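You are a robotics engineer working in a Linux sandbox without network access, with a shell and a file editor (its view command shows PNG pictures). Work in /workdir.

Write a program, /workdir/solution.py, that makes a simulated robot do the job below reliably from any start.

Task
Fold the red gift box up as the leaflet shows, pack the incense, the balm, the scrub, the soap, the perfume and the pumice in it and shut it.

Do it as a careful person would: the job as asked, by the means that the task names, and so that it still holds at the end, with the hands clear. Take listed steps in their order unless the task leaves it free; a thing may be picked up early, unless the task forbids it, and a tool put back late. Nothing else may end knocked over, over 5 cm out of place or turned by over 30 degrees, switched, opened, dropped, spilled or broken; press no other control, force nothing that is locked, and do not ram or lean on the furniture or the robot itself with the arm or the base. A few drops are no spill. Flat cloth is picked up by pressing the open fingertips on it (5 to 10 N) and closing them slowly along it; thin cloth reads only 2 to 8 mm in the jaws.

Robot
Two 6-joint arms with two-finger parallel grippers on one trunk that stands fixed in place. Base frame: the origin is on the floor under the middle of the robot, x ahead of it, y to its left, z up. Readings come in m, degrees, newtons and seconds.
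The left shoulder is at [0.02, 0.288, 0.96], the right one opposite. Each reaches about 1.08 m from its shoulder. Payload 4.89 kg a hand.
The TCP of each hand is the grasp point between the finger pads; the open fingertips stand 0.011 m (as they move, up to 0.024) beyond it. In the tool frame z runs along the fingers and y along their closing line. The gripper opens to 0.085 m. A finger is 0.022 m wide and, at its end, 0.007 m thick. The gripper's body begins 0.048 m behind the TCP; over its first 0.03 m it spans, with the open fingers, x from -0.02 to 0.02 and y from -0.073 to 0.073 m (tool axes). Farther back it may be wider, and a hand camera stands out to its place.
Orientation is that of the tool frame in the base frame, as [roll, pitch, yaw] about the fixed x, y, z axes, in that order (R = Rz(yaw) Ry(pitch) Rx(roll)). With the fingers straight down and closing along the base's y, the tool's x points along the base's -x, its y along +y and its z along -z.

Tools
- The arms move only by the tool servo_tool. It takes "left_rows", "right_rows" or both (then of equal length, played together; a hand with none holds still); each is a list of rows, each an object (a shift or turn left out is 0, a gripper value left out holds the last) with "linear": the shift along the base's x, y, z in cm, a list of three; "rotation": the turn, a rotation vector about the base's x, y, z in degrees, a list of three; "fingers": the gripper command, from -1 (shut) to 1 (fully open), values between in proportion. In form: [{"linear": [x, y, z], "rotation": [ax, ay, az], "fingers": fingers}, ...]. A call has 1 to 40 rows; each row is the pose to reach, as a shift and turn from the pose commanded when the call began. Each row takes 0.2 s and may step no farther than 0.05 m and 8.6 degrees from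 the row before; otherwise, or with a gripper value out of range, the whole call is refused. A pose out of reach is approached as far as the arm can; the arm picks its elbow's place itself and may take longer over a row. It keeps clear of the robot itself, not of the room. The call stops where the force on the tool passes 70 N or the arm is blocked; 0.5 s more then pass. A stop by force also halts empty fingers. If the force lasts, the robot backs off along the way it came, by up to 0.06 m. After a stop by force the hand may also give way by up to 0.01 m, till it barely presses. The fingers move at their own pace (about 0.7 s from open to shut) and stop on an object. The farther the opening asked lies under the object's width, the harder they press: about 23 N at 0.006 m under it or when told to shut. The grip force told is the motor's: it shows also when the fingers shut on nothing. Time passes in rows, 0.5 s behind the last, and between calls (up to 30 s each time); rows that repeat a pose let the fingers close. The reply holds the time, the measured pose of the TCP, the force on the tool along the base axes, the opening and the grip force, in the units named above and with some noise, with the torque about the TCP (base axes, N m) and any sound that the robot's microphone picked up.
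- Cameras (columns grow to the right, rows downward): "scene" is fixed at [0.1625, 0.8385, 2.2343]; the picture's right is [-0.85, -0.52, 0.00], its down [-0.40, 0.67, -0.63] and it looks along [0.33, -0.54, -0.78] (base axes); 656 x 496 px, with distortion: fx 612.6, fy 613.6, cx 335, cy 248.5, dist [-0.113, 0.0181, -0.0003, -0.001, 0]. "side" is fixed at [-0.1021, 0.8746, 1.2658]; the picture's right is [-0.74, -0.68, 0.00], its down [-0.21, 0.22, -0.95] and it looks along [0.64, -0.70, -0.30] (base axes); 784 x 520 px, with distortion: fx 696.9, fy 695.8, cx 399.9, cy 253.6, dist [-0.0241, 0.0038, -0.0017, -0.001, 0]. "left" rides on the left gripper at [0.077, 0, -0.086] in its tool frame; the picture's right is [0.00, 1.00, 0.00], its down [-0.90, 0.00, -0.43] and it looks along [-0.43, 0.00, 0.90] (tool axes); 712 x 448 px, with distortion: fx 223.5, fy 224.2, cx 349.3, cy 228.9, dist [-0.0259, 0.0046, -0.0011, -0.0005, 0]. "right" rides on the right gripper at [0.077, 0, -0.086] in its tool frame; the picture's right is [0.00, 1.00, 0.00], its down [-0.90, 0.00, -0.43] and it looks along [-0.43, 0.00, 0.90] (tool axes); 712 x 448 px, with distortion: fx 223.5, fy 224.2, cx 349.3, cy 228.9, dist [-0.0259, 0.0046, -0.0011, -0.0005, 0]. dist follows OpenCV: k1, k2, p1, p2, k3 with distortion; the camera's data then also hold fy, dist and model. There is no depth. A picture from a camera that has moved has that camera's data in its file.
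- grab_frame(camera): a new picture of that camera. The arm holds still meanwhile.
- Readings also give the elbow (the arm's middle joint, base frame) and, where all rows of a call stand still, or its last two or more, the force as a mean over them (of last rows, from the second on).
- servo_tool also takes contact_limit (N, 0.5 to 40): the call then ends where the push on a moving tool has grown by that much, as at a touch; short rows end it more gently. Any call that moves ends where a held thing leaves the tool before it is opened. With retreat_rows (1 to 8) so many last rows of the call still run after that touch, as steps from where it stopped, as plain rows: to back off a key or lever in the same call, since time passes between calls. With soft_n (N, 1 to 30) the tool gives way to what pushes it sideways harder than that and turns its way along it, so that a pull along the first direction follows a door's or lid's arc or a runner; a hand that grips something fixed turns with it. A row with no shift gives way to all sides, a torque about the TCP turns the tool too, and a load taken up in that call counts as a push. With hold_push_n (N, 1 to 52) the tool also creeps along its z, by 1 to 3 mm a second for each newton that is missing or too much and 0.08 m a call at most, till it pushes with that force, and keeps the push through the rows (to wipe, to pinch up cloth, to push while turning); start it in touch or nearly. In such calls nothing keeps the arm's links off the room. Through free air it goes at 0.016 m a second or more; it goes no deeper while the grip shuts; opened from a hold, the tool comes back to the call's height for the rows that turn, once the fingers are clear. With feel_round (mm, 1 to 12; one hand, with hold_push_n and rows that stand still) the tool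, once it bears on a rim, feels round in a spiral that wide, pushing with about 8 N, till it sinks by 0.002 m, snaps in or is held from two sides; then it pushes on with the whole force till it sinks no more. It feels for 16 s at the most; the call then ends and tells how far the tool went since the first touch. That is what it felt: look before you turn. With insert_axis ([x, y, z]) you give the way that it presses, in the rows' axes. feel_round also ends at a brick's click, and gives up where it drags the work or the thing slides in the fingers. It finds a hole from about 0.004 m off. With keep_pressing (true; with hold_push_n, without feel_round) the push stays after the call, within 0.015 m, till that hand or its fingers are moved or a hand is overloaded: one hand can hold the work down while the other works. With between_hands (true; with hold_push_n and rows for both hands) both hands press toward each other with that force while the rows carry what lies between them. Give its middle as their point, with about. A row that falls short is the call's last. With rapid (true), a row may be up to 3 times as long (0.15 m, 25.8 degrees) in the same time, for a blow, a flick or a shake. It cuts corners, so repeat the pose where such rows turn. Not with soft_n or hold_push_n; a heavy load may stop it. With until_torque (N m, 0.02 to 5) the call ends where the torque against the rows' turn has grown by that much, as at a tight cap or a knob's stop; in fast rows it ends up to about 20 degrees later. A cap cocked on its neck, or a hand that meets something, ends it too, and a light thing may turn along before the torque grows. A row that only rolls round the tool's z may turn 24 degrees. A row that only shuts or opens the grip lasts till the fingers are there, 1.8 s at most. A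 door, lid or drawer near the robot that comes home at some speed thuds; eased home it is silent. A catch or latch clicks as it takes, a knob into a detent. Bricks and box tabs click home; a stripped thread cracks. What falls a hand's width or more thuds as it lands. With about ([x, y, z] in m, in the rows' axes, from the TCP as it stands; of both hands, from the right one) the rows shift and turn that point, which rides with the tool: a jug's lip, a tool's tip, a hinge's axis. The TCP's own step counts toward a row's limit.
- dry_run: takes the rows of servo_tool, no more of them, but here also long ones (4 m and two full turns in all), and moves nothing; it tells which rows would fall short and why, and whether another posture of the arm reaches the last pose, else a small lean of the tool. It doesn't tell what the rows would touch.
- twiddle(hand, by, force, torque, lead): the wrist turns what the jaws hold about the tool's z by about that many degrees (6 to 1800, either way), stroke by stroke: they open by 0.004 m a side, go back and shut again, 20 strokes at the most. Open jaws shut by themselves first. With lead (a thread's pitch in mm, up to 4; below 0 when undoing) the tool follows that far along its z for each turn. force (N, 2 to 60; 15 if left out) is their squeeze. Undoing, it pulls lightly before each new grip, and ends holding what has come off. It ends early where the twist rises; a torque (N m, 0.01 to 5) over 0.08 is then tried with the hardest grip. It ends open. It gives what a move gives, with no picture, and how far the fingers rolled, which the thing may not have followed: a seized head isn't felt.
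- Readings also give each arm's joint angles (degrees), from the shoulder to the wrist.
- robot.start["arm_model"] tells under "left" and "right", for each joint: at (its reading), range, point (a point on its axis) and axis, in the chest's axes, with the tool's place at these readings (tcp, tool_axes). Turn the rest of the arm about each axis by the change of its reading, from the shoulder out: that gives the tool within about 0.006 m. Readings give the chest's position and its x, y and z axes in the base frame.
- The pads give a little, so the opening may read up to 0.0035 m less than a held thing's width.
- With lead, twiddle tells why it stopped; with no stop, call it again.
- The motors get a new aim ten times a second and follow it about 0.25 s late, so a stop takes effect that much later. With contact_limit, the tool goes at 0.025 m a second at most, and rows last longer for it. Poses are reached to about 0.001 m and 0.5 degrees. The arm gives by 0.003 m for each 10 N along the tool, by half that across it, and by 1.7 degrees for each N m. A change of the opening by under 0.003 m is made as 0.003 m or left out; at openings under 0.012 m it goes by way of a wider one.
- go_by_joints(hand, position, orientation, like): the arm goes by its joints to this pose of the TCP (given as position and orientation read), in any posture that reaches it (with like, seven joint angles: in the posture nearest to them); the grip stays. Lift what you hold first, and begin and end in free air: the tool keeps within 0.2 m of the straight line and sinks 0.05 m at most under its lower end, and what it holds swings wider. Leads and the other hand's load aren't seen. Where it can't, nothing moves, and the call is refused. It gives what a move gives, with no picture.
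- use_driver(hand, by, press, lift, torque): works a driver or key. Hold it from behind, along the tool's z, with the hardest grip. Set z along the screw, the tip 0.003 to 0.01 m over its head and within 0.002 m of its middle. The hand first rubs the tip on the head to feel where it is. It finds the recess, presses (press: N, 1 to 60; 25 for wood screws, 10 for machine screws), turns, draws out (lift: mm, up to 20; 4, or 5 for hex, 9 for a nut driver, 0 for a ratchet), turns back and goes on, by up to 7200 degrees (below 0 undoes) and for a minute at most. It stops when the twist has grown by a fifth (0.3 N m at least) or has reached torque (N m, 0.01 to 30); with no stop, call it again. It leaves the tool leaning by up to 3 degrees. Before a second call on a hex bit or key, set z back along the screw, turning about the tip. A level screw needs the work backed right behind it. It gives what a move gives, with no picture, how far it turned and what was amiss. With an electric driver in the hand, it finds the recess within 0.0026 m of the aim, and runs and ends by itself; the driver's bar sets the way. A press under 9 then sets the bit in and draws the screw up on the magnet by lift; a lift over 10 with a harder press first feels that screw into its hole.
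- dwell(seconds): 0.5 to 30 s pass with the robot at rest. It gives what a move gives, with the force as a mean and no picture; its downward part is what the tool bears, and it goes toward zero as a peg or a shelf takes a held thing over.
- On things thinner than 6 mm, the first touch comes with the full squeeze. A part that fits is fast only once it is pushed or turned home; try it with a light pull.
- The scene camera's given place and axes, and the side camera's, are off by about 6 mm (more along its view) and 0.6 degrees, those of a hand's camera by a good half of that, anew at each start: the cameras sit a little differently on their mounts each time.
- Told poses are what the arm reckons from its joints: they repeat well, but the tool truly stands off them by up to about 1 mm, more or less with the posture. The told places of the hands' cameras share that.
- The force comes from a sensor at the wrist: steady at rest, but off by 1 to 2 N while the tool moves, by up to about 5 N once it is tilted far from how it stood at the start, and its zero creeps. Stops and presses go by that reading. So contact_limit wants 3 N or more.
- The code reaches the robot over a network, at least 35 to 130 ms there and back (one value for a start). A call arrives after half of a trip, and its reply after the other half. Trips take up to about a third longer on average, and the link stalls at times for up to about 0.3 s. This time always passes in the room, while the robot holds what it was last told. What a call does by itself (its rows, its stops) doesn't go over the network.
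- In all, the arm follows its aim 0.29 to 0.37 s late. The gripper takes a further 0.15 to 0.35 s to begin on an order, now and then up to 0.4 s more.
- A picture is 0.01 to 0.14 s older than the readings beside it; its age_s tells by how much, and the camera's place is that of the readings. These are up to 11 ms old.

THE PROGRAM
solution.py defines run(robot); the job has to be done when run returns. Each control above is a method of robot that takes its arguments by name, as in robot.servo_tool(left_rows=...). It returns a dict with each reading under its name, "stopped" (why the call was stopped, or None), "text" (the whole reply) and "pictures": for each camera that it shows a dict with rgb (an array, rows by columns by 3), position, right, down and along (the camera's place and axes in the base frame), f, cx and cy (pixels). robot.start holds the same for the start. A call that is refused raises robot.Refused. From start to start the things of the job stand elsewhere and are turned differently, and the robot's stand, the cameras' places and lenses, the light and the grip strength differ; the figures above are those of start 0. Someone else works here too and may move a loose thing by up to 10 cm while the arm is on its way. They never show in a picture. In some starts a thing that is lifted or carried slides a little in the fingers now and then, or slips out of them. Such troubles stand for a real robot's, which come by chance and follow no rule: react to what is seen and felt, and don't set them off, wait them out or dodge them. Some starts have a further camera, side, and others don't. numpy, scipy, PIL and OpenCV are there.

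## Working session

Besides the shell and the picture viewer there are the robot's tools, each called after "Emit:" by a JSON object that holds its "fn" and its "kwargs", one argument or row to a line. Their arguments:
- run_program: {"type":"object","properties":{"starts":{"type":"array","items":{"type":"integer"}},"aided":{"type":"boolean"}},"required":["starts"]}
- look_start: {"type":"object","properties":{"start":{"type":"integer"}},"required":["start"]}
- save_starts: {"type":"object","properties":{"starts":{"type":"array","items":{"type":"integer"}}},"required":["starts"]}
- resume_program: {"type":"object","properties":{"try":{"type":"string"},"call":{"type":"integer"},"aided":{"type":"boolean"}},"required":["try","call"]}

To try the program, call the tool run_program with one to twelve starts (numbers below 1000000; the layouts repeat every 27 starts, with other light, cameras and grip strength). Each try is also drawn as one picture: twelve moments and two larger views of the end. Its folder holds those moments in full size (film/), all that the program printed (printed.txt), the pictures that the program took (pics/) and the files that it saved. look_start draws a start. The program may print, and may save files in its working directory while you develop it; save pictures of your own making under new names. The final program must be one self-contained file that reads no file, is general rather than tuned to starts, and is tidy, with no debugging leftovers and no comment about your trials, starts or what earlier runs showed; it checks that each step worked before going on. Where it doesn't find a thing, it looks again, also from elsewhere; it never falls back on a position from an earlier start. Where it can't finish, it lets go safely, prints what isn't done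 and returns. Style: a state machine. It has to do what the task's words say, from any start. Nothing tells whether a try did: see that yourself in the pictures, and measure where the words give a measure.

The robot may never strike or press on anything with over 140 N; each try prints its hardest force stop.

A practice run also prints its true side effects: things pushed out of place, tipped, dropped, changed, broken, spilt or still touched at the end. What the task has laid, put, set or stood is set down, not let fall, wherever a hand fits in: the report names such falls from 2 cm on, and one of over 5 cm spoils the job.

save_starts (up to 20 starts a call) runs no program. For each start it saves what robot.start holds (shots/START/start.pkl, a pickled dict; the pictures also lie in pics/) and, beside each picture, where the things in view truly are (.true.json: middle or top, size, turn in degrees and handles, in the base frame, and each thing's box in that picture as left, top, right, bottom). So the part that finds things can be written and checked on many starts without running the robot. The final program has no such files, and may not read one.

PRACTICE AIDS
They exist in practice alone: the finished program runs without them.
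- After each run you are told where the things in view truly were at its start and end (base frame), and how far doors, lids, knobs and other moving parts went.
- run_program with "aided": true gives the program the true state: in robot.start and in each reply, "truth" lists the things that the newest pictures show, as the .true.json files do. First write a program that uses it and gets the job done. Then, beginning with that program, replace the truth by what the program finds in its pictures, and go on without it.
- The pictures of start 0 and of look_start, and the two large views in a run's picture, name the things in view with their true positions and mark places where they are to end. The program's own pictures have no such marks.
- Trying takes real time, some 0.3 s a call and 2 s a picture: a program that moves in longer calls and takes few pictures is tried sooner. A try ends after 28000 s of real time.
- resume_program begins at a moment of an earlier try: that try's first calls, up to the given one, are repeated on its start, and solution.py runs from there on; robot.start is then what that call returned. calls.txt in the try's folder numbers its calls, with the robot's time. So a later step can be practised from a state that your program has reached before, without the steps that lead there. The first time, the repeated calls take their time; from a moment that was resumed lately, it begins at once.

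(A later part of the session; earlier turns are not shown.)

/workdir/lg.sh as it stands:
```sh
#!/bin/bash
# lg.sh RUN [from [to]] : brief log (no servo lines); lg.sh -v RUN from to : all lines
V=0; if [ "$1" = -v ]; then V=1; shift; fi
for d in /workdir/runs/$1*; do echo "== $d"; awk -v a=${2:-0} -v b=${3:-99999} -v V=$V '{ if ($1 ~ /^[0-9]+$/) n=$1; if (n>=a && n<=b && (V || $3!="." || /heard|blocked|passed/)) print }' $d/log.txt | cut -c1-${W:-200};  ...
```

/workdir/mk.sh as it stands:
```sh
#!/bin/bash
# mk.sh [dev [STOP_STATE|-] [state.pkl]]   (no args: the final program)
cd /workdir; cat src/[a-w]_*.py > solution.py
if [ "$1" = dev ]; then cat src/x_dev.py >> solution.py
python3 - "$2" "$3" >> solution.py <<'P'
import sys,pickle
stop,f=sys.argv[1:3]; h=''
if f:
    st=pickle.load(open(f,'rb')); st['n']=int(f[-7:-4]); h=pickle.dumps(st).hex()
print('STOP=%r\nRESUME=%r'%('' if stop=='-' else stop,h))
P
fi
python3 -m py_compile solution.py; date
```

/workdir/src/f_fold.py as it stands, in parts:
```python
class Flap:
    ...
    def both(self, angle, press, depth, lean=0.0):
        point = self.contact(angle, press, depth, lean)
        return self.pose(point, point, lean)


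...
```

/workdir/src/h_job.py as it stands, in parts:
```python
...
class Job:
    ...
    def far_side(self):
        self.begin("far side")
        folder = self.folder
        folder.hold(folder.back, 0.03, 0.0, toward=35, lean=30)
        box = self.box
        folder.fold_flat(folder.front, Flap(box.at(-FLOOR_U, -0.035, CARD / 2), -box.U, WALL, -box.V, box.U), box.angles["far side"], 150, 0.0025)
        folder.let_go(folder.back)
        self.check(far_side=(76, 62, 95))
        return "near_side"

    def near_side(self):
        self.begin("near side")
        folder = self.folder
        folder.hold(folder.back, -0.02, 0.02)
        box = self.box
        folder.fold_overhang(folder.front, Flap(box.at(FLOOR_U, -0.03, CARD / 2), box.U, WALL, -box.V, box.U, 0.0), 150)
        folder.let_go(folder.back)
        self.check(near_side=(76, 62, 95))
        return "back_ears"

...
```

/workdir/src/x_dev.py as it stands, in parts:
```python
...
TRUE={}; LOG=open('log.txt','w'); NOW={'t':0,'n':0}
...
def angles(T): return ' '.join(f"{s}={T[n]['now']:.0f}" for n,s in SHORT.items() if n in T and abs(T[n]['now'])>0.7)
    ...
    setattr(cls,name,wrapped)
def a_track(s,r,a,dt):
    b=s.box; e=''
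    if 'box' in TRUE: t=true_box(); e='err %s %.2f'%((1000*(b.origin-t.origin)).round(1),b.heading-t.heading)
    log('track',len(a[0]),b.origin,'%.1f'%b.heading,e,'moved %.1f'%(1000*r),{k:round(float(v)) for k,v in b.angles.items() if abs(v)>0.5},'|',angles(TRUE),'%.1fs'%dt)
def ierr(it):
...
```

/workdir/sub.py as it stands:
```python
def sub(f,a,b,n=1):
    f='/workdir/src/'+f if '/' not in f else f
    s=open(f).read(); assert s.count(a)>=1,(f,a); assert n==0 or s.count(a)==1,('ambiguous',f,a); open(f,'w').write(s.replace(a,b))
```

```bash
cd /workdir && for r in 021 022 023; do echo == $r; cut -c1-260 runs/${r}_start3/printed.txt | head -22; done; grep -n "def hold_side" -A16 old/c_fold_v1.py; ls runs/035_start3/pics | tail -30 | tr '\n' ' '; ls runs/035_start3/film
```

```text
== 021
[start] t=268.4  [0.699, 0.041, 0.741] -178.0 0 rs=74 ls=70 rbe=88 lbe=88 fw=44 wt=1 iw=1
[side gripped 0.0028] t=276.8 [-1.7 -0.7  0.2] [0.698, 0.041, 0.742] -178.0 0 ls=92 rfe=88 lfe=88 lbe=88 fw=43 wt=1 iw=1
[side held 0.0028] t=279.8 [ 2.1 -0.1 14.5] [0.698, 0.041, 0.741] -178.0 0 ls=92 rfe=88 lfe=88 lbe=88 fw=43 wt=1 iw=1
[held] t=279.8  [0.698, 0.041, 0.741] -178.0 0 ls=92 rfe=88 lfe=88 lbe=88 fw=43 wt=1 iw=1
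[wall] t=287.0 [-0.7 -2.1 -1.2] [0.699, 0.041, 0.741] -178.0 0 ls=92 rfe=89 lfe=90 lbe=88 fw=88 wt=4 iw=3
[roll 118] t=289.2 [-0.2 -4.6  1.6] [0.699, 0.041, 0.741] -178.0 0 ls=92 rfe=94 lfe=90 lbe=88 fw=91 wt=17 iw=13
[roll 146] t=291.4 [-1.1 -3.4  2.8] [0.699, 0.041, 0.741] -178.0 0 ls=92 rfe=103 lfe=90 lbe=88 fw=91 wt=45 iw=13
[roll 174] t=293.7 [-0.1 -3.1  5.9] [0.699, 0.041, 0.741] -178.0 0 ls=92 rfe=111 lfe=90 lbe=88 fw=90 wt=67 iw=19
[turned] t=297.1 [-0.6 -1.3  3.2] [0.699, 0.041, 0.741] -178.0 0 ls=92 rfe=110 lfe=90 lbe=88 fw=90 wt=68 iw=18
[-0.0245 -0.0672  0.0769]
[down 0.035] t=299.1 [-1.   0.7  5.8] [0.699, 0.041, 0.741] -178.0 0 ls=92 rfe=99 lfe=90 lbe=88 fw=90 wt=72 iw=45
[down 0.022] t=301.0 [-1.   1.4  5. ] [0.699, 0.041, 0.741] -178.0 0 ls=92 rfe=92 lfe=90 lbe=88 fw=89 wt=73 iw=64
[down 0.012] t=302.6 [-0.3  0.8  2. ] [0.699, 0.041, 0.741] -178.0 0 ls=92 rfe=89 lfe=90 lbe=88 fw=87 wt=74 iw=65
[z 0.014 w 0.0304] t=304.3 [ 0.6 -2.  -0.8] [0.699, 0.041, 0.742] -178.0 0 ls=92 rfe=90 lfe=90 lbe=88 fw=89 wt=68 iw=84
[z 0.016 w 0.0212] t=306.1 [-0.8 -0.8 -4.2] [0.699, 0.041, 0.742] -178.0 0 ls=92 rfe=91 lfe=90 lbe=88 fw=90 wt=71 iw=92
[z 0.018 w 0.0128] t=308.0 [-1.7  2.1 -4.8] [0.699, 0.041, 0.742] -178.0 0 ls=92 rfe=90 lfe=90 lbe=88 fw=90 wt=70 iw=104
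[z 0.019 w 0.0092] t=310.0 [-1.8 -0.8 -6.4] [0.699, 0.041, 0.742] -178.0 1 ls=92 rfe=90 lfe=90 lbe=88 fw=90 wt=70 iw=111
[z 0.014 w 0.0092] t=311.8 [ 2.1 -2.6  3. ] [0.699, 0.041, 0.741] -178.0 0 ls=92 rfe=90 lfe=90 lbe=88 fw=90 wt=69 iw=111
[z 0.009 w 0.0092] t=313.7 [ 3.6 -4.6 12.1] [0.699, 0.041, 0.741] -178.0 0 ls=92 rfe=90 lfe=90 lbe=88 fw=90 wt=69 iw=111
[z 0.004 w 0.0092] t=315.5 [ 6.9 -5.9 22.7] [0.699, 0.041, 0.741] -178.0 0 ls=92 rfe=90 lfe=90 lbe=88 fw=90 wt=69 iw=111
[z -0.001 w 0.0092] t=317.3 [ 9.9 -6.9 33. ] [0.699, 0.041, 0.741] -178.0 0 ls=92 rfe=90 lfe=90 lbe=88 fw=90 wt=69 iw=111
[z -0.005 w 0.0092] t=319.0 [ 8.4 -5.3 34.9] [0.7, 0.041, 0.741] -178.0 0 ls=92 rfe=90 lfe=90 lbe=88 fw=90 wt=70 iw=110
== 022
[start] t=268.4  [0.699, 0.041, 0.741] -178.0 0 rs=74 ls=70 rbe=88 lbe=88 fw=44 wt=1 iw=1
[side gripped 0.0028] t=276.7 [-1.6 -0.6  0.4] [0.699, 0.041, 0.741] -178.0 0 ls=92 rfe=88 lfe=88 lbe=88 fw=43 wt=1 iw=1
[side held 0.0028] t=279.8 [ 2.3  0.1 14.8] [0.699, 0.041, 0.741] -178.0 0 ls=92 rfe=88 lfe=88 lbe=88 fw=43 wt=1 iw=1
[held] t=279.8  [0.699, 0.041, 0.741] -178.0 0 ls=92 rfe=88 lfe=88 lbe=88 fw=43 wt=1 iw=1
[wall] t=287.0 [-0.3 -1.6 -1. ] [0.699, 0.041, 0.742] -178.0 0 ls=92 rfe=89 lfe=90 lbe=88 fw=87 wt=4 iw=3
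[roll] t=291.4 [ 0.2 -3.1  5.6] [0.699, 0.041, 0.741] -178.0 0 rs=83 ls=92 rfe=111 lfe=98 lbe=88 fw=91 wt=63 iw=20
[turned] t=294.9 [-1.2 -1.   3.6] [0.699, 0.041, 0.741] -178.0 0 rs=83 ls=92 rfe=111 lfe=90 lbe=88 fw=90 wt=65 iw=19
[down] t=298.1 [0.2 0.4 3. ] [0.699, 0.041, 0.741] -178.0 0 rs=88 ls=92 rfe=90 lfe=90 lbe=88 fw=88 wt=74 iw=71
[z 0.014 w 0.0312] t=299.8 [-1.7  1.  -0.3] [0.699, 0.041, 0.741] -178.0 0 rs=88 ls=92 rfe=90 lfe=90 lbe=88 fw=88 wt=75 iw=76
[z 0.016 w 0.0204] t=301.6 [-1.6  2.1 -1.8] [0.699, 0.04, 0.742] -178.0 0 rs=88 ls=92 rfe=90 lfe=90 lbe=88 fw=88 wt=74 iw=90
[z 0.018 w 0.0136] t=303.4 [-2.1  2.7 -4. ] [0.7, 0.041, 0.742] -178.0 1 rs=88 ls=92 rfe=90 lfe=90 lbe=88 fw=89 wt=71 iw=102
[z 0.019 w 0.0092] t=305.4 [ 2.  -1.5 -4.6] [0.7, 0.041, 0.743] -178.0 1 rs=88 ls=92 rfe=90 lfe=90 lbe=88 fw=90 wt=70 iw=110
[z 0.014 w 0.0092] t=307.3 [ 3.2 -2.   0.8] [0.7, 0.041, 0.742] -178.0 0 rs=88 ls=92 rfe=90 lfe=90 lbe=88 fw=90 wt=70 iw=110
[side free] t=310.4 [-1.5 -0.6 -0.4] [0.701, 0.04, 0.742] -178.0 0 rs=88 ls=92 rfe=90 lfe=90 lbe=88 fw=90 wt=69 iw=111
[top [ 0.0001  0.0001 -0.0051]] t=316.7 [0.9 0.2 8.6] [0.701, 0.041, 0.742] -178.0 0 rs=88 ls=92 rfe=90 lfe=90 lbe=88 fw=90 wt=69 iw=111
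[top [-0.0001  0.0001 -0.0054]] t=319.6 [ 3.5  1.  17.6] [0.701, 0.041, 0.742] -178.0 0 rs=88 ls=92 rfe=90 lfe=90 lbe=88 fw=90 wt=70 iw=110
[top [-0.0004  0.0002 -0.0058]] t=322.4 [ 6.2  1.9 26.5] [0.701, 0.041, 0.742] -178.0 0 rs=88 ls=92 rfe=90 lfe=90 lbe=88 fw=90 wt=70 iw=110
Traceback (most recent call last):
== 023
[start] t=268.4  [0.699, 0.041, 0.741] -178.0 0 rs=74 ls=70 rbe=88 lbe=88 fw=44 wt=1 iw=1
[side gripped 0.0028] t=276.8 [-1.6 -0.8  0.3] [0.698, 0.041, 0.741] -178.0 0 ls=92 rfe=88 lfe=88 lbe=88 fw=43 wt=1 iw=1
[side held 0.0032] t=279.8 [ 2.1 -0.5 14.7] [0.699, 0.041, 0.741] -178.0 0 ls=92 rfe=88 lfe=88 lbe=88 fw=43 wt=1 iw=1
[held] t=279.8  [0.699, 0.041, 0.741] -178.0 0 ls=92 rfe=88 lfe=88 lbe=88 fw=43 wt=1 iw=1
[wall] t=287.0 [-0.6 -1.4 -0.3] [0.7, 0.041, 0.741] -178.0 0 ls=92 rfe=89 lfe=90 lbe=88 fw=87 wt=4 iw=3
[roll] t=291.4 [-0.2 -2.4  5.5] [0.7, 0.041, 0.741] -178.0 0 rs=83 ls=92 rfe=111 lfe=90 lbe=88 fw=90 wt=66 iw=18
[turned] t=294.9 [-0.8 -1.   3.8] [0.7, 0.041, 0.741] -178.0 0 rs=84 ls=92 rfe=111 lfe=90 lbe=88 fw=90 wt=68 iw=17
[down] t=298.1 [0.3 0.2 3.1] [0.7, 0.041, 0.741] -178.0 0 rs=88 ls=92 rfe=91 lfe=90 lbe=88 fw=89 wt=75 iw=70
[z 0.014 w 0.0308] t=299.7 [-1.6  1.3  0.9] [0.7, 0.041, 0.741] -178.0 0 rs=88 ls=92 rfe=90 lfe=90 lbe=88 fw=88 wt=76 iw=74
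[z 0.016 w 0.0204] t=301.6 [-1.8  2.3 -0.9] [0.7, 0.041, 0.742] -178.0 0 rs=88 ls=92 rfe=90 lfe=90 lbe=88 fw=88 wt=76 iw=88
[z 0.018 w 0.0140] t=303.4 [-2.2  2.7 -3.9] [0.7, 0.042, 0.742] -179.0 0 rs=88 ls=92 rfe=90 lfe=90 lbe=88 fw=89 wt=72 iw=101
[z 0.019 w 0.0092] t=305.4 [ 1.3 -0.3 -3.8] [0.7, 0.041, 0.743] -178.0 1 rs=88 ls=92 rfe=90 lfe=90 lbe=88 fw=90 wt=70 iw=110
[z 0.014 w 0.0092] t=307.3 [ 2.6 -1.4  1.1] [0.7, 0.042, 0.741] -179.0 0 rs=88 ls=92 rfe=90 lfe=90 lbe=88 fw=90 wt=70 iw=111
[side free] t=310.3 [-1.5 -0.6 -0.4] [0.702, 0.041, 0.742] -179.0 0 rs=88 ls=92 rfe=90 lfe=90 lbe=88 fw=90 wt=70 iw=111
[top [-0.0001 -0.0006 -0.0051]] t=316.7 [0.4 0.2 8.7] [0.701, 0.041, 0.742] -178.0 0 rs=88 ls=92 rfe=90 lfe=90 lbe=88 fw=90 wt=70 iw=111
[top [-0.0003 -0.0007 -0.0053]] t=319.5 [ 3.2  1.6 17.3] [0.702, 0.041, 0.742] -178.0 0 rs=88 ls=92 rfe=90 lfe=90 lbe=88 fw=90 wt=70 iw=110
[top [-0.0006 -0.0005 -0.0056]] t=322.4 [ 5.1  0.5 26. ] [0.702, 0.041, 0.742] -178.0 0 rs=88 ls=92 rfe=90 lfe=90 lbe=88 fw=90 wt=70 iw=110
[top [-0.0007 -0.0001 -0.0063]] t=328.2 [ 5.7  2.5 36.2] [0.702, 0.041, 0.742] -178.0 0 rs=89 ls=92 rfe=90 lfe=90 lbe=88 fw=90 wt=78 iw=102
[pull [-0.0009 -0.0002 -0.0068] [-4.78 -2.52 35.03]] t=329.6 [-3.2 -1.3  8.1] [0.702, 0.041, 0.742] -178.0 0 rs=89 ls=92 rfe=90 lfe=90 lbe=88 fw=90 wt=82 iw=99 heard: click, click
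[pull [-0.0009  0.0003 -0.0077] [-3.87 -2.78 33.49]] t=331.0 [-1.  -2.1 15.7] [0.702, 0.041, 0.742] -178.0 0 rs=89 ls=92 rfe=90 lfe=90 lbe=88 fw=90 wt=89 iw=91
[pull [-0.0009 -0.     -0.0083] [-2.86 -2.76 31.84]] t=332.5 [ 1.1 -3.1 22.8] [0.702, 0.041, 0.742] -178.0 0 rs=90 ls=92 rfe=90 lfe=90 lbe=88 fw=90 wt=94 iw=86
[open] t=336.6 [-0.2  0.1  0.2] [0.703, 0.041, 0.742] -178.0 0 rs=90 ls=92 rfe=90 lfe=90 lbe=88 fw=90 wt=95 iw=86
201:    def hold_side(self, hand):
202-        """Grip the far side upright, with the inner fingertip pressing on the floor."""
203-        box, arms = self.box, self.arms
204-        c, s = cs(25)
205-        R = turn(box.V, 2 * np.sign(np.cross(box.V, UP) @ box.U)) @ tool_axes(-UP * c - box.V * s, box.V)
206-        pose = lambda u, opening: tips_at(box.at(u, 0.02, CARD + 0.008 + HALF_FINGER * s), R, opening)
207-        self.over(hand, pose(-FLOOR_U - 0.002, 0.055))
208-        arms.arrive(hand, pose(-FLOOR_U + 0.0005, 0.0))
209-        st(self, "side gripped %.4f" % arms.measured(hand).w, hand)
210-        arms.lean_on(hand, -UP, 16, 2500, 0.006)
211-        arms.pressing[hand] = arms.aim[hand]
212-        st(self, "side held %.4f" % arms.measured(hand).w, hand)
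213-
214-    def roll_front(self):
215-        box, arms, hand = self.box, self.arms, self.front
216-        opening = 0.042
217-        wall = Flap(box.at(0.005, -FLOOR_V, CARD / 2), -box.V, WALL + WALL_TOP + INNER_WALL, box.U, -box.V, opening)
164_left.json 164_left.png 165_right.json 165_right.png 170_left.json 170_left.png 186_left.json 186_left.png 187_right.json 187_right.png 192_left.json 192_left.png 211_left.json 211_left.png 212_right.json 212_right.png 217_left.json 217_left.png 221_left.json 221_left.png 222_right.json 222_right.png 228_left.json 228_left.png 232_left.json 232_left.png 233_right.json 233_right.png 239_left.json 239_left.png 00_0s.png
01_21s.png
02_49s.png
03_74s.png
04_100s.png
05_132s.png
06_156s.png
07_204s.png
08_268s.png
09_338s.png
10_401s.png
11_488s.png
```

```bash
cd /workdir && python3 - <<'E'
from sub import sub
sub('h_job.py','box.angles["far side"], 150, 0.0025)','box.angles["far side"], 166, 0.0025)')
sub('h_job.py','-box.V, box.U, 0.0), 150)','-box.V, box.U, 0.0), 166)')
sub('h_job.py','far_side=(76, 62, 95)','far_side=(85, 68, 105)')
sub('h_job.py','near_side=(76, 62, 95)','near_side=(85, 68, 105)')
E
./mk.sh dev - runs/035_start3/state_062.pkl; sed -n 60,66p runs/035_start3/calls.txt | cut -c1-150
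```

```text
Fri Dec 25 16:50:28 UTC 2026
60 116.0 s servo_tool
61 116.0 s grab_frame
62 116.1 s grab_frame
63 121.7 s servo_tool
64 123.5 s servo_tool
65 125.3 s servo_tool
66 126.8 s servo_tool
```

Emit:
{"fn": "resume_program", "kwargs": {
  "try": "035_start3",
  "call": 62,
  "aided": true
}}

```text
start 3: the program ran to its end; ended at 897 s after 364 calls; force stops 0; side effects: none; picture: runs/036_start3/film.png
truly, at the start (base frame, m): red gift box middle [0.755, 0.047, 0.741], turned -175.0 degrees; incense middle [1.02, 0.349, 0.751], turned 4.0 degrees; red gift box inside top [0.755, 0.045, 0.743], turned -175.0 degrees; balm middle [0.828, 0.366, 0.751], turned 72.0 degrees; scrub middle [0.908, 0.261, 0.751], turned 23.0 degrees; soap middle [0.93, -0.348, 0.75], turned -129.0 degrees; perfume middle [0.732, -0.415, 0.751], turned -44.0 degrees; pumice middle [0.83, -0.407, 0.749], turned -4.0 degrees; red gift box right lid wing middle [0.658, -0.173, 0.741], turned to 0.0 degrees (shut 90.0, open 0.0); red gift box lid flap middle [0.782, -0.256, 0.741], turned to 0.0 degrees (shut 90.0, open 0.0); red gift box right back ear middle [0.639, -0.069, 0.741], turned to 0.0 degrees (shut 90.0, open 0.0); red gift box lid middle [0.773, -0.159, 0.741], turned to 0.0 degrees (shut 90.0, open 0.0); red gift box right front ear middle [0.62, 0.143, 0.741], turned to -0.0 degrees (shut 90.0, open 0.0); red gift box inner wall middle [0.741, 0.208, 0.741], turned to -0.0 degrees (shut 90.0, open 0.0); red gift box back wall middle [0.764, -0.059, 0.741], turned to -0.0 degrees (shut 90.0, open 0.0); red gift box wall top middle [0.743, 0.181, 0.741], turned to -0.0 degrees (shut 90.0, open 0.0)
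truly, at the end (base frame, m): red gift box middle [0.755, 0.04, 0.741], turned -180.0 degrees; incense middle [0.809, 0.016, 0.754], turned 5.0 degrees; red gift box inside top [0.755, 0.039, 0.743], turned -180.0 degrees; balm middle [0.756, 0.008, 0.754], turned -113.0 degrees; scrub middle [0.701, 0.017, 0.754], turned -156.0 degrees; soap middle [0.802, 0.074, 0.753], turned -90.0 degrees; perfume middle [0.732, -0.415, 0.751], turned -44.0 degrees; pumice middle [0.83, -0.407, 0.749], turned -4.0 degrees; red gift box wall top middle [0.755, 0.119, 0.79], turned to 94.5 degrees (shut 90.0, open 0.0); red gift box left side middle [0.856, 0.041, 0.766], turned to 91.3 degrees (shut 90.0, open 0.0); red gift box left front ear middle [0.827, 0.119, 0.765], turned to 89.6 degrees (shut 90.0, open 0.0); red gift box inner wall middle [0.755, 0.115, 0.766], turned to 84.6 degrees (shut 90.0, open 0.0); red gift box front wall middle [0.755, 0.122, 0.766], turned to 89.5 degrees (shut 90.0, open 0.0); red gift box left back ear middle [0.829, -0.038, 0.765], turned to 90.1 degrees (shut 90.0, open 0.0); red gift box right front ear middle [0.683, 0.119, 0.766], turned to 89.6 degrees (shut 90.0, open 0.0); red gift box back wall middle [0.756, -0.063, 0.753], turned to 27.4 degrees (shut 90.0, open 0.0)
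truly, parts that move: red gift box right lid wing turns from 90 (shut) to 0 (open) degrees: 0 at the start, 0 to 172 on the way, 91.2 at the end; red gift box lid flap turns from 90 (shut) to 0 (open) degrees: 0 at the start, 0 to 102.1 on the way, 51 at the end; red gift box right back ear turns from 90 (shut) to 0 (open) degrees: 0 at the start, -69 to 165.3 on the way, 86.2 at the end; red gift box lid turns from 90 (shut) to 0 (open) degrees: 0 at the start, -1.7 to 0.1 on the way, -1.7 at the end; red gift box right front ear turns from 90 (shut) to 0 (open) degrees: -0 at the start, -69 to 165.2 on the way, 89.6 at the end; red gift box inner wall turns from 90 (shut) to 0 (open) degrees: -0 at the start, -0 to 110.8 on the way, 84.6 at the end; red gift box back wall turns from 90 (shut) to 0 (open) degrees: -0 at the start, -0.1 to 85.9 on the way, 27.4 at the end; red gift box wall top turns from 90 (shut) to 0 (open) degrees: -0 at the start, -0 to 94.9 on the way, 94.5 at the end
Trouble in folding in the front ears: the near front ear stands at 5 degrees
Trouble in folding in the front ears: the box lies away from its place
Trouble in packing the six things: the left hand fell short
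Trouble in finding the box and the six things: the left hand fell short
Trouble in finding the box and the six things: the left hand fell short
Trouble in finding the box and the six things: the left hand fell short
Trouble in finding the box and the six things: the left hand fell short
Not done: packing the six things; shutting the lid. Packed: incense, balm, scrub.
```

```bash
cd /workdir && python3 - <<'E'
from sub import sub
sub('x_dev.py',"""{k:round(float(v)) for k,v in b.angles.items() if abs(v)>0.5},'|',angles(TRUE),'%.1fs'%dt)""","""' '.join('%s=%.0f/%.0f'%(k,v,t) for k,v,t in both(b) if abs(v-t)>5 or k in (a[1] if len(a)>1 else ())),'%.1fs'%dt if dt>1 else '')""")
sub('x_dev.py',"def a_track(","""def both(b):
    n,f=('right','left') if b.V[1]<0 else ('left','right')
    for k,v in b.angles.items():
        name=k.replace('near',n).replace('far',f).replace('wing','lid wing').replace('flap','lid flap')
        if name in TRUE: yield k,v,TRUE[name]['now']
def a_track(""")
E
W=110 ./lg.sh 036 | grep -v "^           " | sed 's/{.*//' ; W=230 ./lg.sh -v 036 62 140 | grep "swing\|fold_ear<"
```

```text
== /workdir/runs/036_start3
  65   118 track 2 [0.6833 0.0405 0.7394] -89.8 err [ 0.6  0.6 -0.6] -0.04 moved 0.1 
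  70   129 track 1 [0.6834 0.0407 0.7394] -89.8 err [ 0.6  0.3 -0.6] -0.08 moved 0.5 
  91   174 track 2 [0.6838 0.0409 0.7394] -89.6 err [ 1.2  0.2 -0.6] -0.13 moved 1.9 
  91   174 STATE -> near_side 
  95   182 track 1 [0.683  0.0415 0.7394] -89.5 err [ 0.4  0.8 -0.6] -0.12 moved 1.0 
 103   204 track 2 [0.6857 0.0409 0.7394] -89.9 err [ 1.9  0.4 -0.6] -0.27 moved 3.3 
 103   204 STATE -> back_ears 
 107   213 track 1 [0.6864 0.041  0.7394] -90.0 err [ 2.6  0.4 -0.6] -0.39 moved 0.8 
 121   252 track 2 [0.6858 0.041  0.7394] -89.9 err [ 1.9  0.2 -0.6] -0.24 moved 0.7 
 121   252 STATE -> front_ears 
 125   260 track 1 [0.6847 0.0419 0.7394] -89.6 err [ 0.8  1.1 -0.6] -0.02 moved 1.7 
 139   299 track 2 [0.7176 0.0312 0.7394] -106.3 err [ 1.4 -0.1 -0.6] -0.25 moved 58.0 
 139   299 TROUBLE front_ears the near front ear stands at 5 degrees -> front_ears
 142   302 track 2 [0.7176 0.0314 0.7394] -106.2 err [ 1.5  0.  -0.6] -0.24 moved 0.3 
 142   302 TROUBLE front_ears the box lies away from its place -> survey
 145   308 track 2 [0.7153 0.03   0.7394] -106.1 err [-0.7 -1.2 -0.6] -0.04 moved 2.9 
 148   310 track 2 [0.7175 0.031  0.7394] -106.2 err [ 1.4 -0.2 -0.6] -0.12 moved 2.6 
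 149   310 items 8.8s table 0.7394 0.633 [-0.559  0.654] 
 149   310 STATE -> align 
 166   350 track 2 [0.6971 0.0408 0.7394] -91.7 err [ 1.5  0.2 -0.6] -0.20 moved 11.3 
 180   376 track 2 [0.6923 0.0402 0.7394] -90.7 err [ 1.3 -0.2 -0.6] -0.15 moved 5.0 
 180   376 STATE -> front_ears 
 185   385 track 1 [0.6924 0.0406 0.7394] -90.9 err [ 1.1  0.4 -0.6] -0.23 moved 0.7 
 194   408 track 2 [0.6926 0.0402 0.7394] -90.7 err [ 1.3 -0.2 -0.6] -0.05 moved 1.1 
 194   408 STATE -> front_wall 
 199   418 track 1 [0.6919 0.0399 0.7394] -90.7 err [ 0.5 -0.3 -0.6] -0.15 moved 0.8 
 214   453 track 2 [0.6931 0.0398 0.7394] -90.7 err [ 0.9  0.3 -0.6] -0.06 moved 1.3 
 214   453 STATE -> lock 
 219   461 track 1 [0.6942 0.0394 0.7394] -90.2 err [ 0.8 -0.3 -0.6] 0.06 moved 3.2 
 244   513   . seat_tabs<lock l F[-2. -2. 14.] w9.6 wt=82 iw=98  heard: click, click
 252   527 track 2 [0.6972 0.0393 0.7394] -89.9 err [ 1.  -0.1 -0.6] -0.08 moved 4.7 
 252   527 STATE -> far_wing 
 257   538 track 1 [0.6989 0.0395 0.7394] -90.3 err [ 2.4  0.1 -0.6] -0.38 moved 2.1 
 273   575 track 2 [0.6973 0.0388 0.7394] -90.1 err [ 0.3 -0.5 -0.6] -0.08 moved 1.9 
 273   575 STATE -> near_wing 
 278   585 track 1 [0.6987 0.0389 0.7394] -90.4 err [ 1.8 -0.3 -0.6] -0.39 moved 1.8 
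 286   608 track 2 [0.6976 0.0385 0.7394] -89.8 err [ 0.3 -0.1 -0.6] 0.01 moved 2.0 
 286   608 STATE -> flap 
 291   618 track 1 [0.6996 0.0384 0.7394] -90.2 err [ 2.4 -0.2 -0.6] -0.39 moved 2.6 
 308   650 track 2 [0.6981 0.0388 0.7394] -89.9 err [ 0.9 -0.1 -0.6] -0.08 moved 2.0 
 308   650 STATE -> back_wall 
 312   658 track 1 [0.6989 0.0394 0.7394] -90.1 err [ 1.3  0.6 -0.6] -0.18 moved 1.2 
 321   690 track 2 [0.6989 0.0397 0.7394] -90.0 err [ 0.9 -0.5 -0.6] 0.04 moved 0.6 
 321   690 STATE -> survey 
 324   696 track 2 [0.6976 0.0385 0.7394] -89.9 err [-0.4 -1.7 -0.6] 0.05 moved 1.8 
 327   699 track 2 [0.6995 0.0395 0.7394] -90.4 err [ 1.5 -0.8 -0.6] -0.37 moved 2.7 
 328   699 items 9.8s table 0.7394 0.633 [-0.559  0.654] 
 328   699 STATE -> align 
 338   729 track 2 [0.7555 0.0383 0.7394] -90.1 err [ 0.5 -2.  -0.6] -0.06 moved 2.9 
 338   729 STATE -> pack 
 341   738 sight incense [1.02  0.348 0.739] 0 s0.81 err [-0. -1.] 0 uv [-0.264 -0.31   0.   ] 0.7s
 341   738 hover incense (Grasp(hand='left', spin=180, lean=-10, width=0.045), 0.022) 2.4s
 341   738 slot (array([-0.055,  0.022,  0.003]), 0) 0.1s
 351   759 set incense 
 352   759 sight incense [0.807 0.012 0.742] 0 s0.55 err [-2. -4.] 0 uv [-0.052  0.026  0.003] 0.6s
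 352   759 STATE -> pack 
 355   764 track 2 [0.7558 0.0386 0.7394] -90.1 err [ 0.8 -1.6 -0.6] -0.13 moved 0.5 
 358   772 sight balm [0.829 0.365 0.739] 0 s0.90 err [ 1. -1.] 0 uv [-0.073 -0.327  0.   ] 0.6s
 358   772 hover balm (Grasp(hand='left', spin=180, lean=10, width=0.045), 0.022) 2.0s
 358   772 slot (array([0.   , 0.03 , 0.003]), -180) 0.1s
 369   796 set balm 
 370   796 sight balm [0.757 0.007 0.742] 0 s0.81 err [ 1. -1.] 0 uv [-0.001  0.032  0.003] 0.5s
 370   796 STATE -> pack 
 373   800 track 2 [0.7556 0.0389 0.7394] -90.1 err [ 0.6 -1.3 -0.6] -0.10 moved 0.4 
 376   808 sight scrub [0.909 0.261 0.739] 0 s0.84 err [ 1. -0.] 0 uv [-0.153 -0.222  0.   ] 0.6s
 376   808 hover scrub (Grasp(hand='left', spin=180, lean=-10, width=0.045), 0.022) 1.9s
 376   808 slot (array([0.055, 0.022, 0.003]), -180) 0.1s
 387   832 set scrub 
 388   832 sight None uv None 0.7s
 391   840 sight scrub [0.702 0.017 0.742] 0 s0.55 err [ 1. -0.] 0 uv [0.054 0.022 0.003] 0.6s
 391   840 hover scrub (Grasp(hand='left', spin=0, lean=10, width=0.045), 0.022) 3.4s
 391   840 STATE -> pack 
 394   844 track 2 [0.7556 0.0395 0.7394] -90.0 err [ 0.6 -0.7 -0.6] -0.00 moved 0.7 
 397   852 sight soap [ 0.93  -0.349  0.739] 51 s0.78 err [-0. -1.] 0 uv [-0.174  0.388  0.   ] 0.7s
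 397   852 hover soap (Grasp(hand='right', spin=180, lean=-10, width=0.036), 0.022) 2.2s
 397   852 slot (array([-0.046, -0.034,  0.003]), -270) 0.1s
 407   874 set soap 
 408   874 sight None uv None 0.9s
 410   879 TROUBLE pack the left hand fell short -> survey
 414   883 TROUBLE survey the left hand fell short -> survey
 418   888 TROUBLE survey the left hand fell short -> survey
 422   892 TROUBLE survey the left hand fell short -> survey
 426   897 TROUBLE survey the left hand fell short -> None
  84   160   . swing<fold_flat l F[-9. -0. 20.] w51.2 ls=152 lfe=-46 lbe=-46 
  85   162   . swing<fold_flat l F[-0. -1.  0.] w49.6 box[0.682, 0.041, 0.741] -179.0 ls=113 lfe=-28 lbe=-28 row 6 (left hand): the held thing left the tool; the comman
  86   163   . press_again<swing r F[ 6.  3. 28.] w0.0  
  87   166   . swing<fold_flat l F[ 0. -0. -1.] w49.6 box[0.683, 0.041, 0.741] -179.0 ls=80 
  98   195   . swing<fold_overhang l F[15. -6. 21.] w0.0 box[0.684, 0.041, 0.741] -180.0 rs=159 rfe=-69 rbe=-69 
  99   198   . swing<fold_overhang l F[ 0. -0. -1.] w0.0 rs=80 rfe=-33 rbe=-33 
 109   219   . fold_ear<fold_ears r F[-1.  1.  2.] w0.0 lbe=0 
 110   224   . fold_ear<fold_ears r F[ 2. -0.  1.] w0.0 lbe=172 
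 111   227   . fold_ear<fold_ears r F[ 0. -1.  0.] w0.0 lbe=91 
 112   229   . fold_ear<fold_ears r F[ 0. -0.  0.] w0.0  
 114   235   . fold_ear<fold_ears r F[2. 1. 6.] w0.0 rs=82 rbe=5 
 115   241   . fold_ear<fold_ears r F[-0. -0.  0.] w0.0 rs=76 rbe=165 
 116   244   . fold_ear<fold_ears r F[ 1. -0. -0.] w0.0 box[0.684, 0.041, 0.742] -180.0 rbe=88 
 117   246   . fold_ear<fold_ears r F[ 0. -0. -0.] w0.0  
 127   266   . fold_ear<fold_ears l F[-3. -4.  5.] w0.0 ls=83 lfe=1 
 128   272   . fold_ear<fold_ears l F[ 1. -1. -1.] w0.0 ls=74 lfe=168 
 129   275   . fold_ear<fold_ears l F[-0. -0. -1.] w0.0 lfe=88 
 130   277   . fold_ear<fold_ears l F[-0. -1. -1.] w0.0  
 132   283   . fold_ear<fold_ears l F[-0. -0. -1.] w0.0 box[0.712, 0.033, 0.741] 167.0 rs=62 rfe=-34 
 133   288   . fold_ear<fold_ears l F[-0. -0. -0.] w0.0 box[0.717, 0.031, 0.741] 164.0 rs=81 rfe=-25 
 134   292   . fold_ear<fold_ears l F[-1. -0. -0.] w0.0 box[0.718, 0.031, 0.741] 164.0 
 135   293   . fold_ear<fold_ears l F[ 0. -0. -0.] w0.0  
```

```bash
cd /workdir && W=150 ./lg.sh -v 036 186 252 | grep -v "lean_on<press\|lift_flat\|track"; W=200 ./lg.sh -v 036 308 321;  W=200 ./lg.sh -v 036 339 352;  W=200 ./lg.sh -v 036 397 414
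```

```text
== /workdir/runs/036_start3
 186   390   . over<fold_ear l F[-0. -0. -0.] w0.0  
 187   391   . fold_ear<fold_ears l F[ 2. -7.  8.] w0.0 rs=83 rfe=6 
 188   397   . fold_ear<fold_ears l F[-1. -1. -1.] w0.0 rs=76 rfe=165 
 189   400   . fold_ear<fold_ears l F[0. 0. 0.] w0.0 rfe=87 
 190   402   . fold_ear<fold_ears l F[-0. -0. -1.] w0.0  
 191   403   . let_go<fold_ears r F[-2. -1. -1.] w0.0  
 192   408   . views_from<locate l F[-0. -0. -0.] w0.0 r F[ 0. -0. -0.] w0.0  
 194   408 STATE -> front_wall 
 195   413   . over<hold r F[-2. -1. -0.] w0.0 rs=74 
 196   414   . touch<press r F[-1. -1.  1.] w0.0  row 6 (right hand): TOUCH as muc
 209   443   . swing<fold_flat l F[-0. -2.  1.] w50.4 lfe=92 fw=91 wt=8 iw=7 
 210   447   . swing<fold_flat l F[-0. -1. -1.] w50.0 fw=44 wt=1 iw=1 
 211   448   . let_go<front_wall r F[-2. -1. -1.] w0.0  
 212   453   . views_from<locate l F[-0. -1. -0.] w0.0 r F[ 0. -0. -0.] w0.0 lfe=88 
 214   453 STATE -> lock 
 215   457   . over<hold_side r F[-2. -1. -0.] w55.6  
 216   458   . hold_side<lock r F[-2. -1. -0.] w2.8 box[0.693, 0.039, 0.741] 180.0 ls=92 
 217   460   . lean_on<hold_side r F[ 2.  0. 12.] w2.8 box[0.693, 0.04, 0.742] 180.0 
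 218   461   . lean_on<hold_side r F[ 2.  0. 14.] w2.8  
 220   464   . over<roll_front l F[-1. -0. -1.] w41.6 box[0.694, 0.04, 0.742] 180.0 
 221   468   . roll_front<lock l F[-0. -2. -0.] w41.6 rfe=89 fw=88 wt=4 
 222   473   . roll_front<lock l F[ 1. -4.  6.] w42.0 box[0.694, 0.039, 0.741] 180.0 rs=83 rfe=109 lfe=104 fw=91 wt=62 iw=23 
 223   476   . roll_front<lock l F[-1. -1.  3.] w41.6 rfe=106 lfe=102 wt=66 iw=21 
 224   480   . roll_front<lock l F[-0.  0.  4.] w42.0 rs=88 rfe=91 lfe=90 fw=89 wt=74 iw=69 
 225   482   . roll_front<lock l F[-1.  0. -0.] w30.8 box[0.694, 0.04, 0.742] 180.0 iw=77 
 226   484   . roll_front<lock l F[ 1. -1. -4.] w20.0 box[0.694, 0.039, 0.743] -180.0 iw=90 
 227   486   . roll_front<lock l F[-1.  2. -5.] w13.2 box[0.694, 0.04, 0.743] 180.0 wt=70 iw=104 
 228   488   . roll_front<lock l F[ 1. -3. -4.] w9.2 box[0.694, 0.039, 0.744] 180.0 iw=110 
 229   490   . roll_front<lock l F[ 3. -2.  1.] w9.2 box[0.694, 0.039, 0.742] 180.0 
 230   492   . seat_tabs<lock r F[-2. -1. -1.] w30.0 box[0.695, 0.039, 0.742] 180.0 
 231   493   . seat_tabs<lock r F[-1. -1. -1.] w30.0  
 232   495   . seat_tabs<lock r F[-2. -1. -0.] w0.0  
 233   497   . lean_on<seat_tabs r F[-2. -1.  0.] w0.0  
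 234   498   . lean_on<seat_tabs r F[-0. -0.  6.] w0.0  
 235   500   . lean_on<seat_tabs r F[0. 0. 9.] w0.0  
 236   501   . lean_on<seat_tabs r F[ 2.  1. 15.] w0.0  
 237   503   . lean_on<seat_tabs r F[ 3.  1. 17.] w0.0  
 238   504   . lean_on<seat_tabs r F[ 5.  2. 24.] w0.0  
 239   505   . lean_on<seat_tabs r F[ 5.  1. 26.] w0.0  
 240   507   . lean_on<seat_tabs r F[ 5.  1. 27.] w0.0  
 241   508   . lean_on<seat_tabs r F[ 5.  3. 33.] w0.0 box[0.696, 0.039, 0.742] -180.0 
 242   510   . lean_on<seat_tabs r F[ 6.  3. 36.] w0.0  
 243   511   . seat_tabs<lock l F[-4. -2.  6.] w9.2 wt=72 iw=108 
 244   513   . seat_tabs<lock l F[-2. -2. 14.] w9.6 wt=82 iw=98  heard: click, click
 245   514   . seat_tabs<lock l F[-0. -2. 21.] w9.6 wt=90 iw=91 
 246   516   . seat_tabs<lock l F[-8. -0. -5.] w9.6 box[0.696, 0.039, 0.743] -180.0 
 247   518   . grip<seat_tabs l F[ 0. -1.  0.] w20.4 box[0.696, 0.039, 0.742] -180.0 rs=90 wt=95 iw=84 
 248   520   . seat_tabs<lock l F[ 0. -0. -0.] w20.4  
 249   522   . seat_tabs<lock r F[-2. -1. -0.] w0.0  
 250   527   . views_from<locate l F[ 0.  0. -0.] w0.0 r F[ 0. -0.  0.] w0.0  
 252   527 STATE -> far_wing 
== /workdir/runs/036_start3
 308   650 track 2 [0.6981 0.0388 0.7394] -89.9 err [ 0.9 -0.1 -0.6] -0.08 moved 2.0 {'front wall': 88, 'wall top': 89, 'inner wall': 90, 'flap': 52, 'near side': 91, 'near front ear': 85, 'near back 
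 308   650 STATE -> back_wall 
 309   655   . over<hold l F[-0.  0. -1.] w0.0  
 310   656   . touch<press l F[ 0. -0. -0.] w0.0 box[0.697, 0.039, 0.741] -180.0 row 5 (left hand): TOUCH as much
 311   658   . lean_on<press l F[ 7. -1. 21.] w0.0 box[0.698, 0.039, 0.741] -180.0 
 312   658 track 1 [0.6989 0.0394 0.7394] -90.1 err [ 1.3  0.6 -0.6] -0.18 moved 1.2 {'front wall': 88, 'wall top': 89, 'inner wall': 90, 'flap': 51, 'near side': 91, 'near front ear': 85, 'near back 
 313   662   . over<fold_overhang r F[-1. -1. -0.] w0.0  
 314   663   . fold_overhang<back_wall r F[1. 5. 0.] w0.0 flap=76 
 315   672   . swing<fold_overhang r F[-2.  0. -1.] w0.0 bw=47 flap=51 
 316   678   . swing<fold_overhang r F[-1.  0. -0.] w0.0 box[0.699, 0.039, 0.741] -180.0 rbe=89 bw=86 
 317   683   . swing<fold_overhang r F[-1. -0. -1.] w0.0 rbe=87 bw=40 
 318   685   . let_go<back_wall l F[-0.  1. -2.] w0.0 box[0.698, 0.04, 0.741] -180.0 
 319   690   . views_from<locate l F[-0.  0. -0.] w0.0 r F[ 0. -0. -0.] w0.0  
 321   690 track 2 [0.6989 0.0397 0.7394] -90.0 err [ 0.9 -0.5 -0.6] 0.04 moved 0.6 {'front wall': 88, 'wall top': 89, 'inner wall': 90, 'back wall': 33, 'flap': 49, 'near side': 93, 'near front ear':
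 321   690 STATE -> survey 
== /workdir/runs/036_start3
 339   734   . pack l F[ 0. -0. -1.] w0.0 r F[ 0. -0. -0.] w0.0  
 340   738   . hover<pack l F[-1. -1. -0.] w67.6  
 341   738 sight incense [1.02  0.348 0.739] 0 s0.81 err [-0. -1.] 0 uv [-0.264 -0.31   0.   ] 0.7s
 341   738 hover incense (Grasp(hand='left', spin=180, lean=-10, width=0.045), 0.022) 2.4s
 341   738 slot (array([-0.055,  0.022,  0.003]), 0) 0.1s
 342   740   . take<pack l F[-0. -0. -1.] w67.6  
 343   743   . touch<take l F[ 0. -0.  0.] w67.6  
 344   745   . grip<take l F[0. 0. 0.] w44.8  
 345   746   . take<pack l F[0. 0. 0.] w44.8  
 346   747   . take<pack l F[-0.  0. -1.] w44.8 incense[1.019, 0.348, 0.781] 
 347   751   . set_down<pack l F[-0. -0. -1.] w44.8 incense[0.81, 0.016, 0.813] 
 348   754   . touch<set_down l F[ 0. -0. -0.] w44.8 incense[0.809, 0.016, 0.76] 
 349   755   . touch<set_down l F[-0. -0. -0.] w44.8 incense[0.809, 0.016, 0.754] row 6 (left hand): TOUCH as much
 350   757   . grip<set_down l F[-0. -0. -0.] w51.2  
 351   759   . set_down<pack l F[-0. -1. -0.] w51.2  
 351   759 set incense {'name': 'incense', 'centre': [0.809, 0.016, 0.754], 'size': [0.045, 0.045, 0.022], 'yaw': 5.0, 'tilt': 0, 'foot_top_z': [0.743, 0.765]}
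 352   759 sight incense [0.807 0.012 0.742] 0 s0.55 err [-2. -4.] 0 uv [-0.052  0.026  0.003] 0.6s
 352   759 STATE -> pack 
== /workdir/runs/036_start3
 397   852 sight soap [ 0.93  -0.349  0.739] 51 s0.78 err [-0. -1.] 0 uv [-0.174  0.388  0.   ] 0.7s
 397   852 hover soap (Grasp(hand='right', spin=180, lean=-10, width=0.036), 0.022) 2.2s
 397   852 slot (array([-0.046, -0.034,  0.003]), -270) 0.1s
 398   854   . take<pack r F[-1. -0. -0.] w58.0  
 399   857   . touch<take r F[-0. -0.  0.] w58.0  
 400   860   . grip<take r F[-0. -0.  0.] w36.0  
 401   860   . take<pack r F[-0. -0.  0.] w36.0  
 402   862   . take<pack r F[-1. -0. -1.] w36.0 soap[0.93, -0.348, 0.779] 
 403   866   . set_down<pack r F[-1. -0. -1.] w36.0 soap[0.802, 0.075, 0.813] 
 404   869   . touch<set_down r F[-1. -0.  0.] w36.0 soap[0.802, 0.074, 0.759] 
 405   871   . touch<set_down r F[-1. -0.  1.] w36.0 soap[0.802, 0.074, 0.753] row 5 (right hand): TOUCH as muc
 406   872   . grip<set_down r F[-1. -0.  0.] w42.0  
 407   874   . set_down<pack r F[-0. -0. -1.] w42.0  
 407   874 set soap {'name': 'soap', 'centre': [0.802, 0.074, 0.753], 'size': [0.052, 0.036, 0.02], 'yaw': -90.0, 'tilt': 0, 'foot_top_z': [0.743, 0.763]}
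 408   874 sight None uv None 0.9s
 409   878   . hover<pack l F[-1. -8.  5.] w47.2  
 410   879   . touch<withdraw r F[ 0.  6. -6.] w42.0  
 410   879 TROUBLE pack the left hand fell short -> survey
 411   880   . overview<survey l F[-2. -7. -1.] w47.2 r F[1. 6. 0.] w42.0  
 412   881   . grip<withdraw l F[ 1. -7. -1.] w58.4  
 413   882   . grip<withdraw r F[-2.  6.  0.] w54.0  
 414   883   . touch<withdraw r F[-3.  7. -6.] w54.0  
 414   883 TROUBLE survey the left hand fell short -> survey
```

View /workdir/runs/036_start3/film.png

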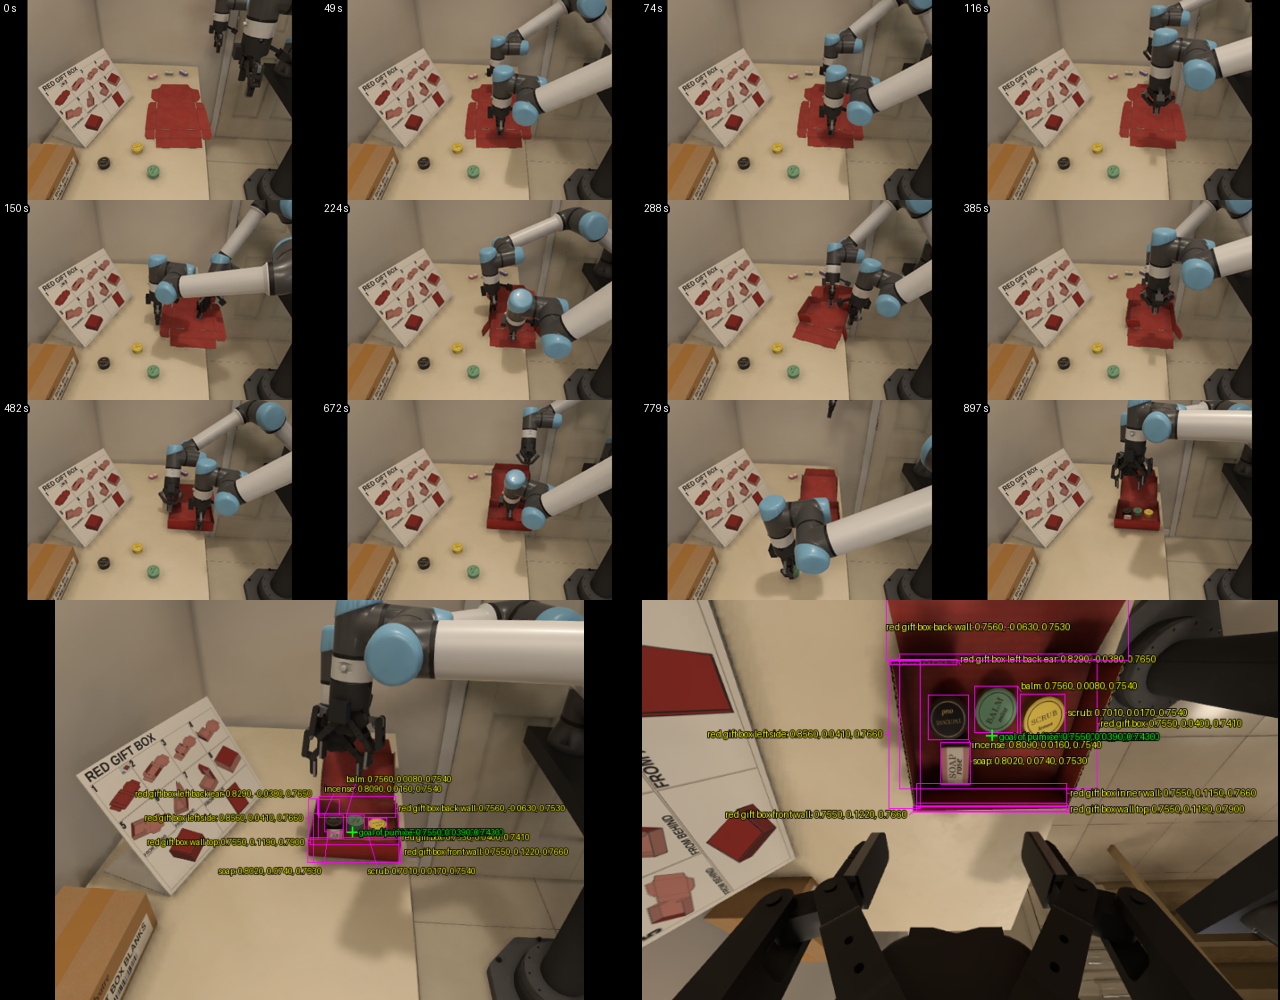

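```bash
cd /workdir && cat dev/lib.py dev/t8.py; ls runs/036_start3/pics | tail -24 | tr '\n' ' '; ls runs/036_start3/*.pkl | tr '\n' ' '
```

```text
import sys,glob,json,time
sys.path.insert(0,'/workdir/dev')
from base import loadcam
for f in sorted(glob.glob('/workdir/src/[a-h]_*.py')): exec(compile(open(f).read(),f,'exec'))
np.set_printoptions(precision=4,suppress=True,linewidth=200)
def newmounts(): return {c:np.zeros(6) for c in ('left','right','scene','side')}
def loadview(f,mounts,opening=0.0): return View(f[:-4].split('_')[-1],loadcam(f),opening,mounts)
def shot_truth(s):
    T={}
    for f in glob.glob(f'/workdir/shots/{s%27}/pics/*.true.json'):
        d=json.load(open(f))
        for t in (d if isinstance(d,list) else d['things']): T[t['name'].replace('red gift box ','').replace('red gift ','')]=t
    return T
PIV={'right side':(.1015,0),'left side':(-.1015,0),'right front ear':(.1266,-.0783),'left front ear':(-.1266,-.0783),'right back ear':(.1266,.0783),'left back ear':(-.1266,.0783),'front wall':(0,-.0815),'wall top':(0,-.1306),'inner wall':(0,-.1374),'back wall':(0,.0815),'lid':(0,.1305),'lid flap':(0,.2835),'right lid wing':(.097,.2072),'left lid wing':(-.097,.2072)}
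def true_box(T):
    b=T['box']; a=np.radians(b['yaw']); c=np.array(b['centre'][:2])
    N=[n for n in PIV if n in T and T[n]['pivot'][2]<0.7445]
    P=np.array([(0,0)]+[PIV[n] for n in N]); Q=np.array([c]+[T[n]['pivot'][:2] for n in N])
    res=lambda x: np.r_[(P@turn(UP,np.degrees(x[2]))[:2,:2].T+x[:2]-Q).ravel(),0.06*(x[2]-a)]
    x=least_squares(res,np.r_[c,a]).x
    return Box([x[0],x[1],0.74],np.degrees(x[2])+90)
def draw(view,box,reach=3,k=2):
    im=cv2.resize(np.uint8(np.clip(view.rgb[:,:,::-1],0,255)),None,fx=k,fy=k,interpolation=cv2.INTER_CUBIC)
    for c in box.corners():
        cv2.polylines(im,[cv2.convexHull(np.int32(16*((view.project(c)+0.5)*k-0.5)))],True,(255,200,0),1,cv2.LINE_AA,4)
    for p in view.outline_matches(box,reach)[2]: cv2.circle(im,tuple(np.int32(16*((p+0.5)*k-0.5))),24,(0,255,0),-1,cv2.LINE_AA,4)
    return im
S12=(0,1,4,7,8,9,14,16,19,20,24,26)
from lib import *
COL={'table':(90,90,90),'incense':(255,255,255),'balm':(0,255,0),'scrub':(0,255,255),'soap':(180,100,255),'perfume':(255,0,150),'pumice':(255,200,0)}
def paint(c):
    im=np.zeros(c.view.rgb.shape,np.uint8); im[c.masks['bare']]=(0,0,110)
    for n,col in COL.items(): im[c.masks[n]]=col
    return im
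if __name__=='__main__':
  rows=[]
  for s in map(int,sys.argv[1:]):
    m=newmounts(); F=sorted(glob.glob(f'/workdir/runs/033_start{s}/pics/*.png')); T=shot_truth(s)
    V=[loadview(f'/workdir/runs/033_start{s}/pics/{f}.png',m) for f in ('005_left','006_right')]
    b=find_blank(V[:2],0.76); tab=Table(V[:2],b); tab.z=0.74
    C=[Colours(v,tab,b) for v in V]+[Colours(loadview(f,m,0.065),tab,b) for f in F[-3:]]
    rows.append(np.hstack([paint(c)[20:300,100:620] for c in C[:2]]+[paint(c)[20:300,210:490] for c in C[2:]]))
  cv2.imwrite('a.png',np.vstack(rows))
402_right.json 402_right.png 405_left.json 405_left.png 418_left.json 418_left.png 420_left.json 420_left.png 421_right.json 421_right.png 424_left.json 424_left.png 437_left.json 437_left.png 440_left.json 440_left.png 442_left.json 442_left.png 443_right.json 443_right.png 446_right.json 446_right.png 458_right.json 458_right.png runs/036_start3/state_091.pkl runs/036_start3/state_103.pkl runs/036_start3/state_121.pkl runs/036_start3/state_149.pkl runs/036_start3/state_180.pkl runs/036_start3/state_194.pkl runs/036_start3/state_214.pkl runs/036_start3/state_252.pkl runs/036_start3/state_273.pkl runs/036_start3/state_286.pkl runs/036_start3/state_308.pkl runs/036_start3/state_321.pkl runs/036_start3/state_328.pkl runs/036_start3/state_338.pkl runs/036_start3/state_352.pkl runs/036_start3/state_370.pkl runs/036_start3/state_391.pkl 
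```

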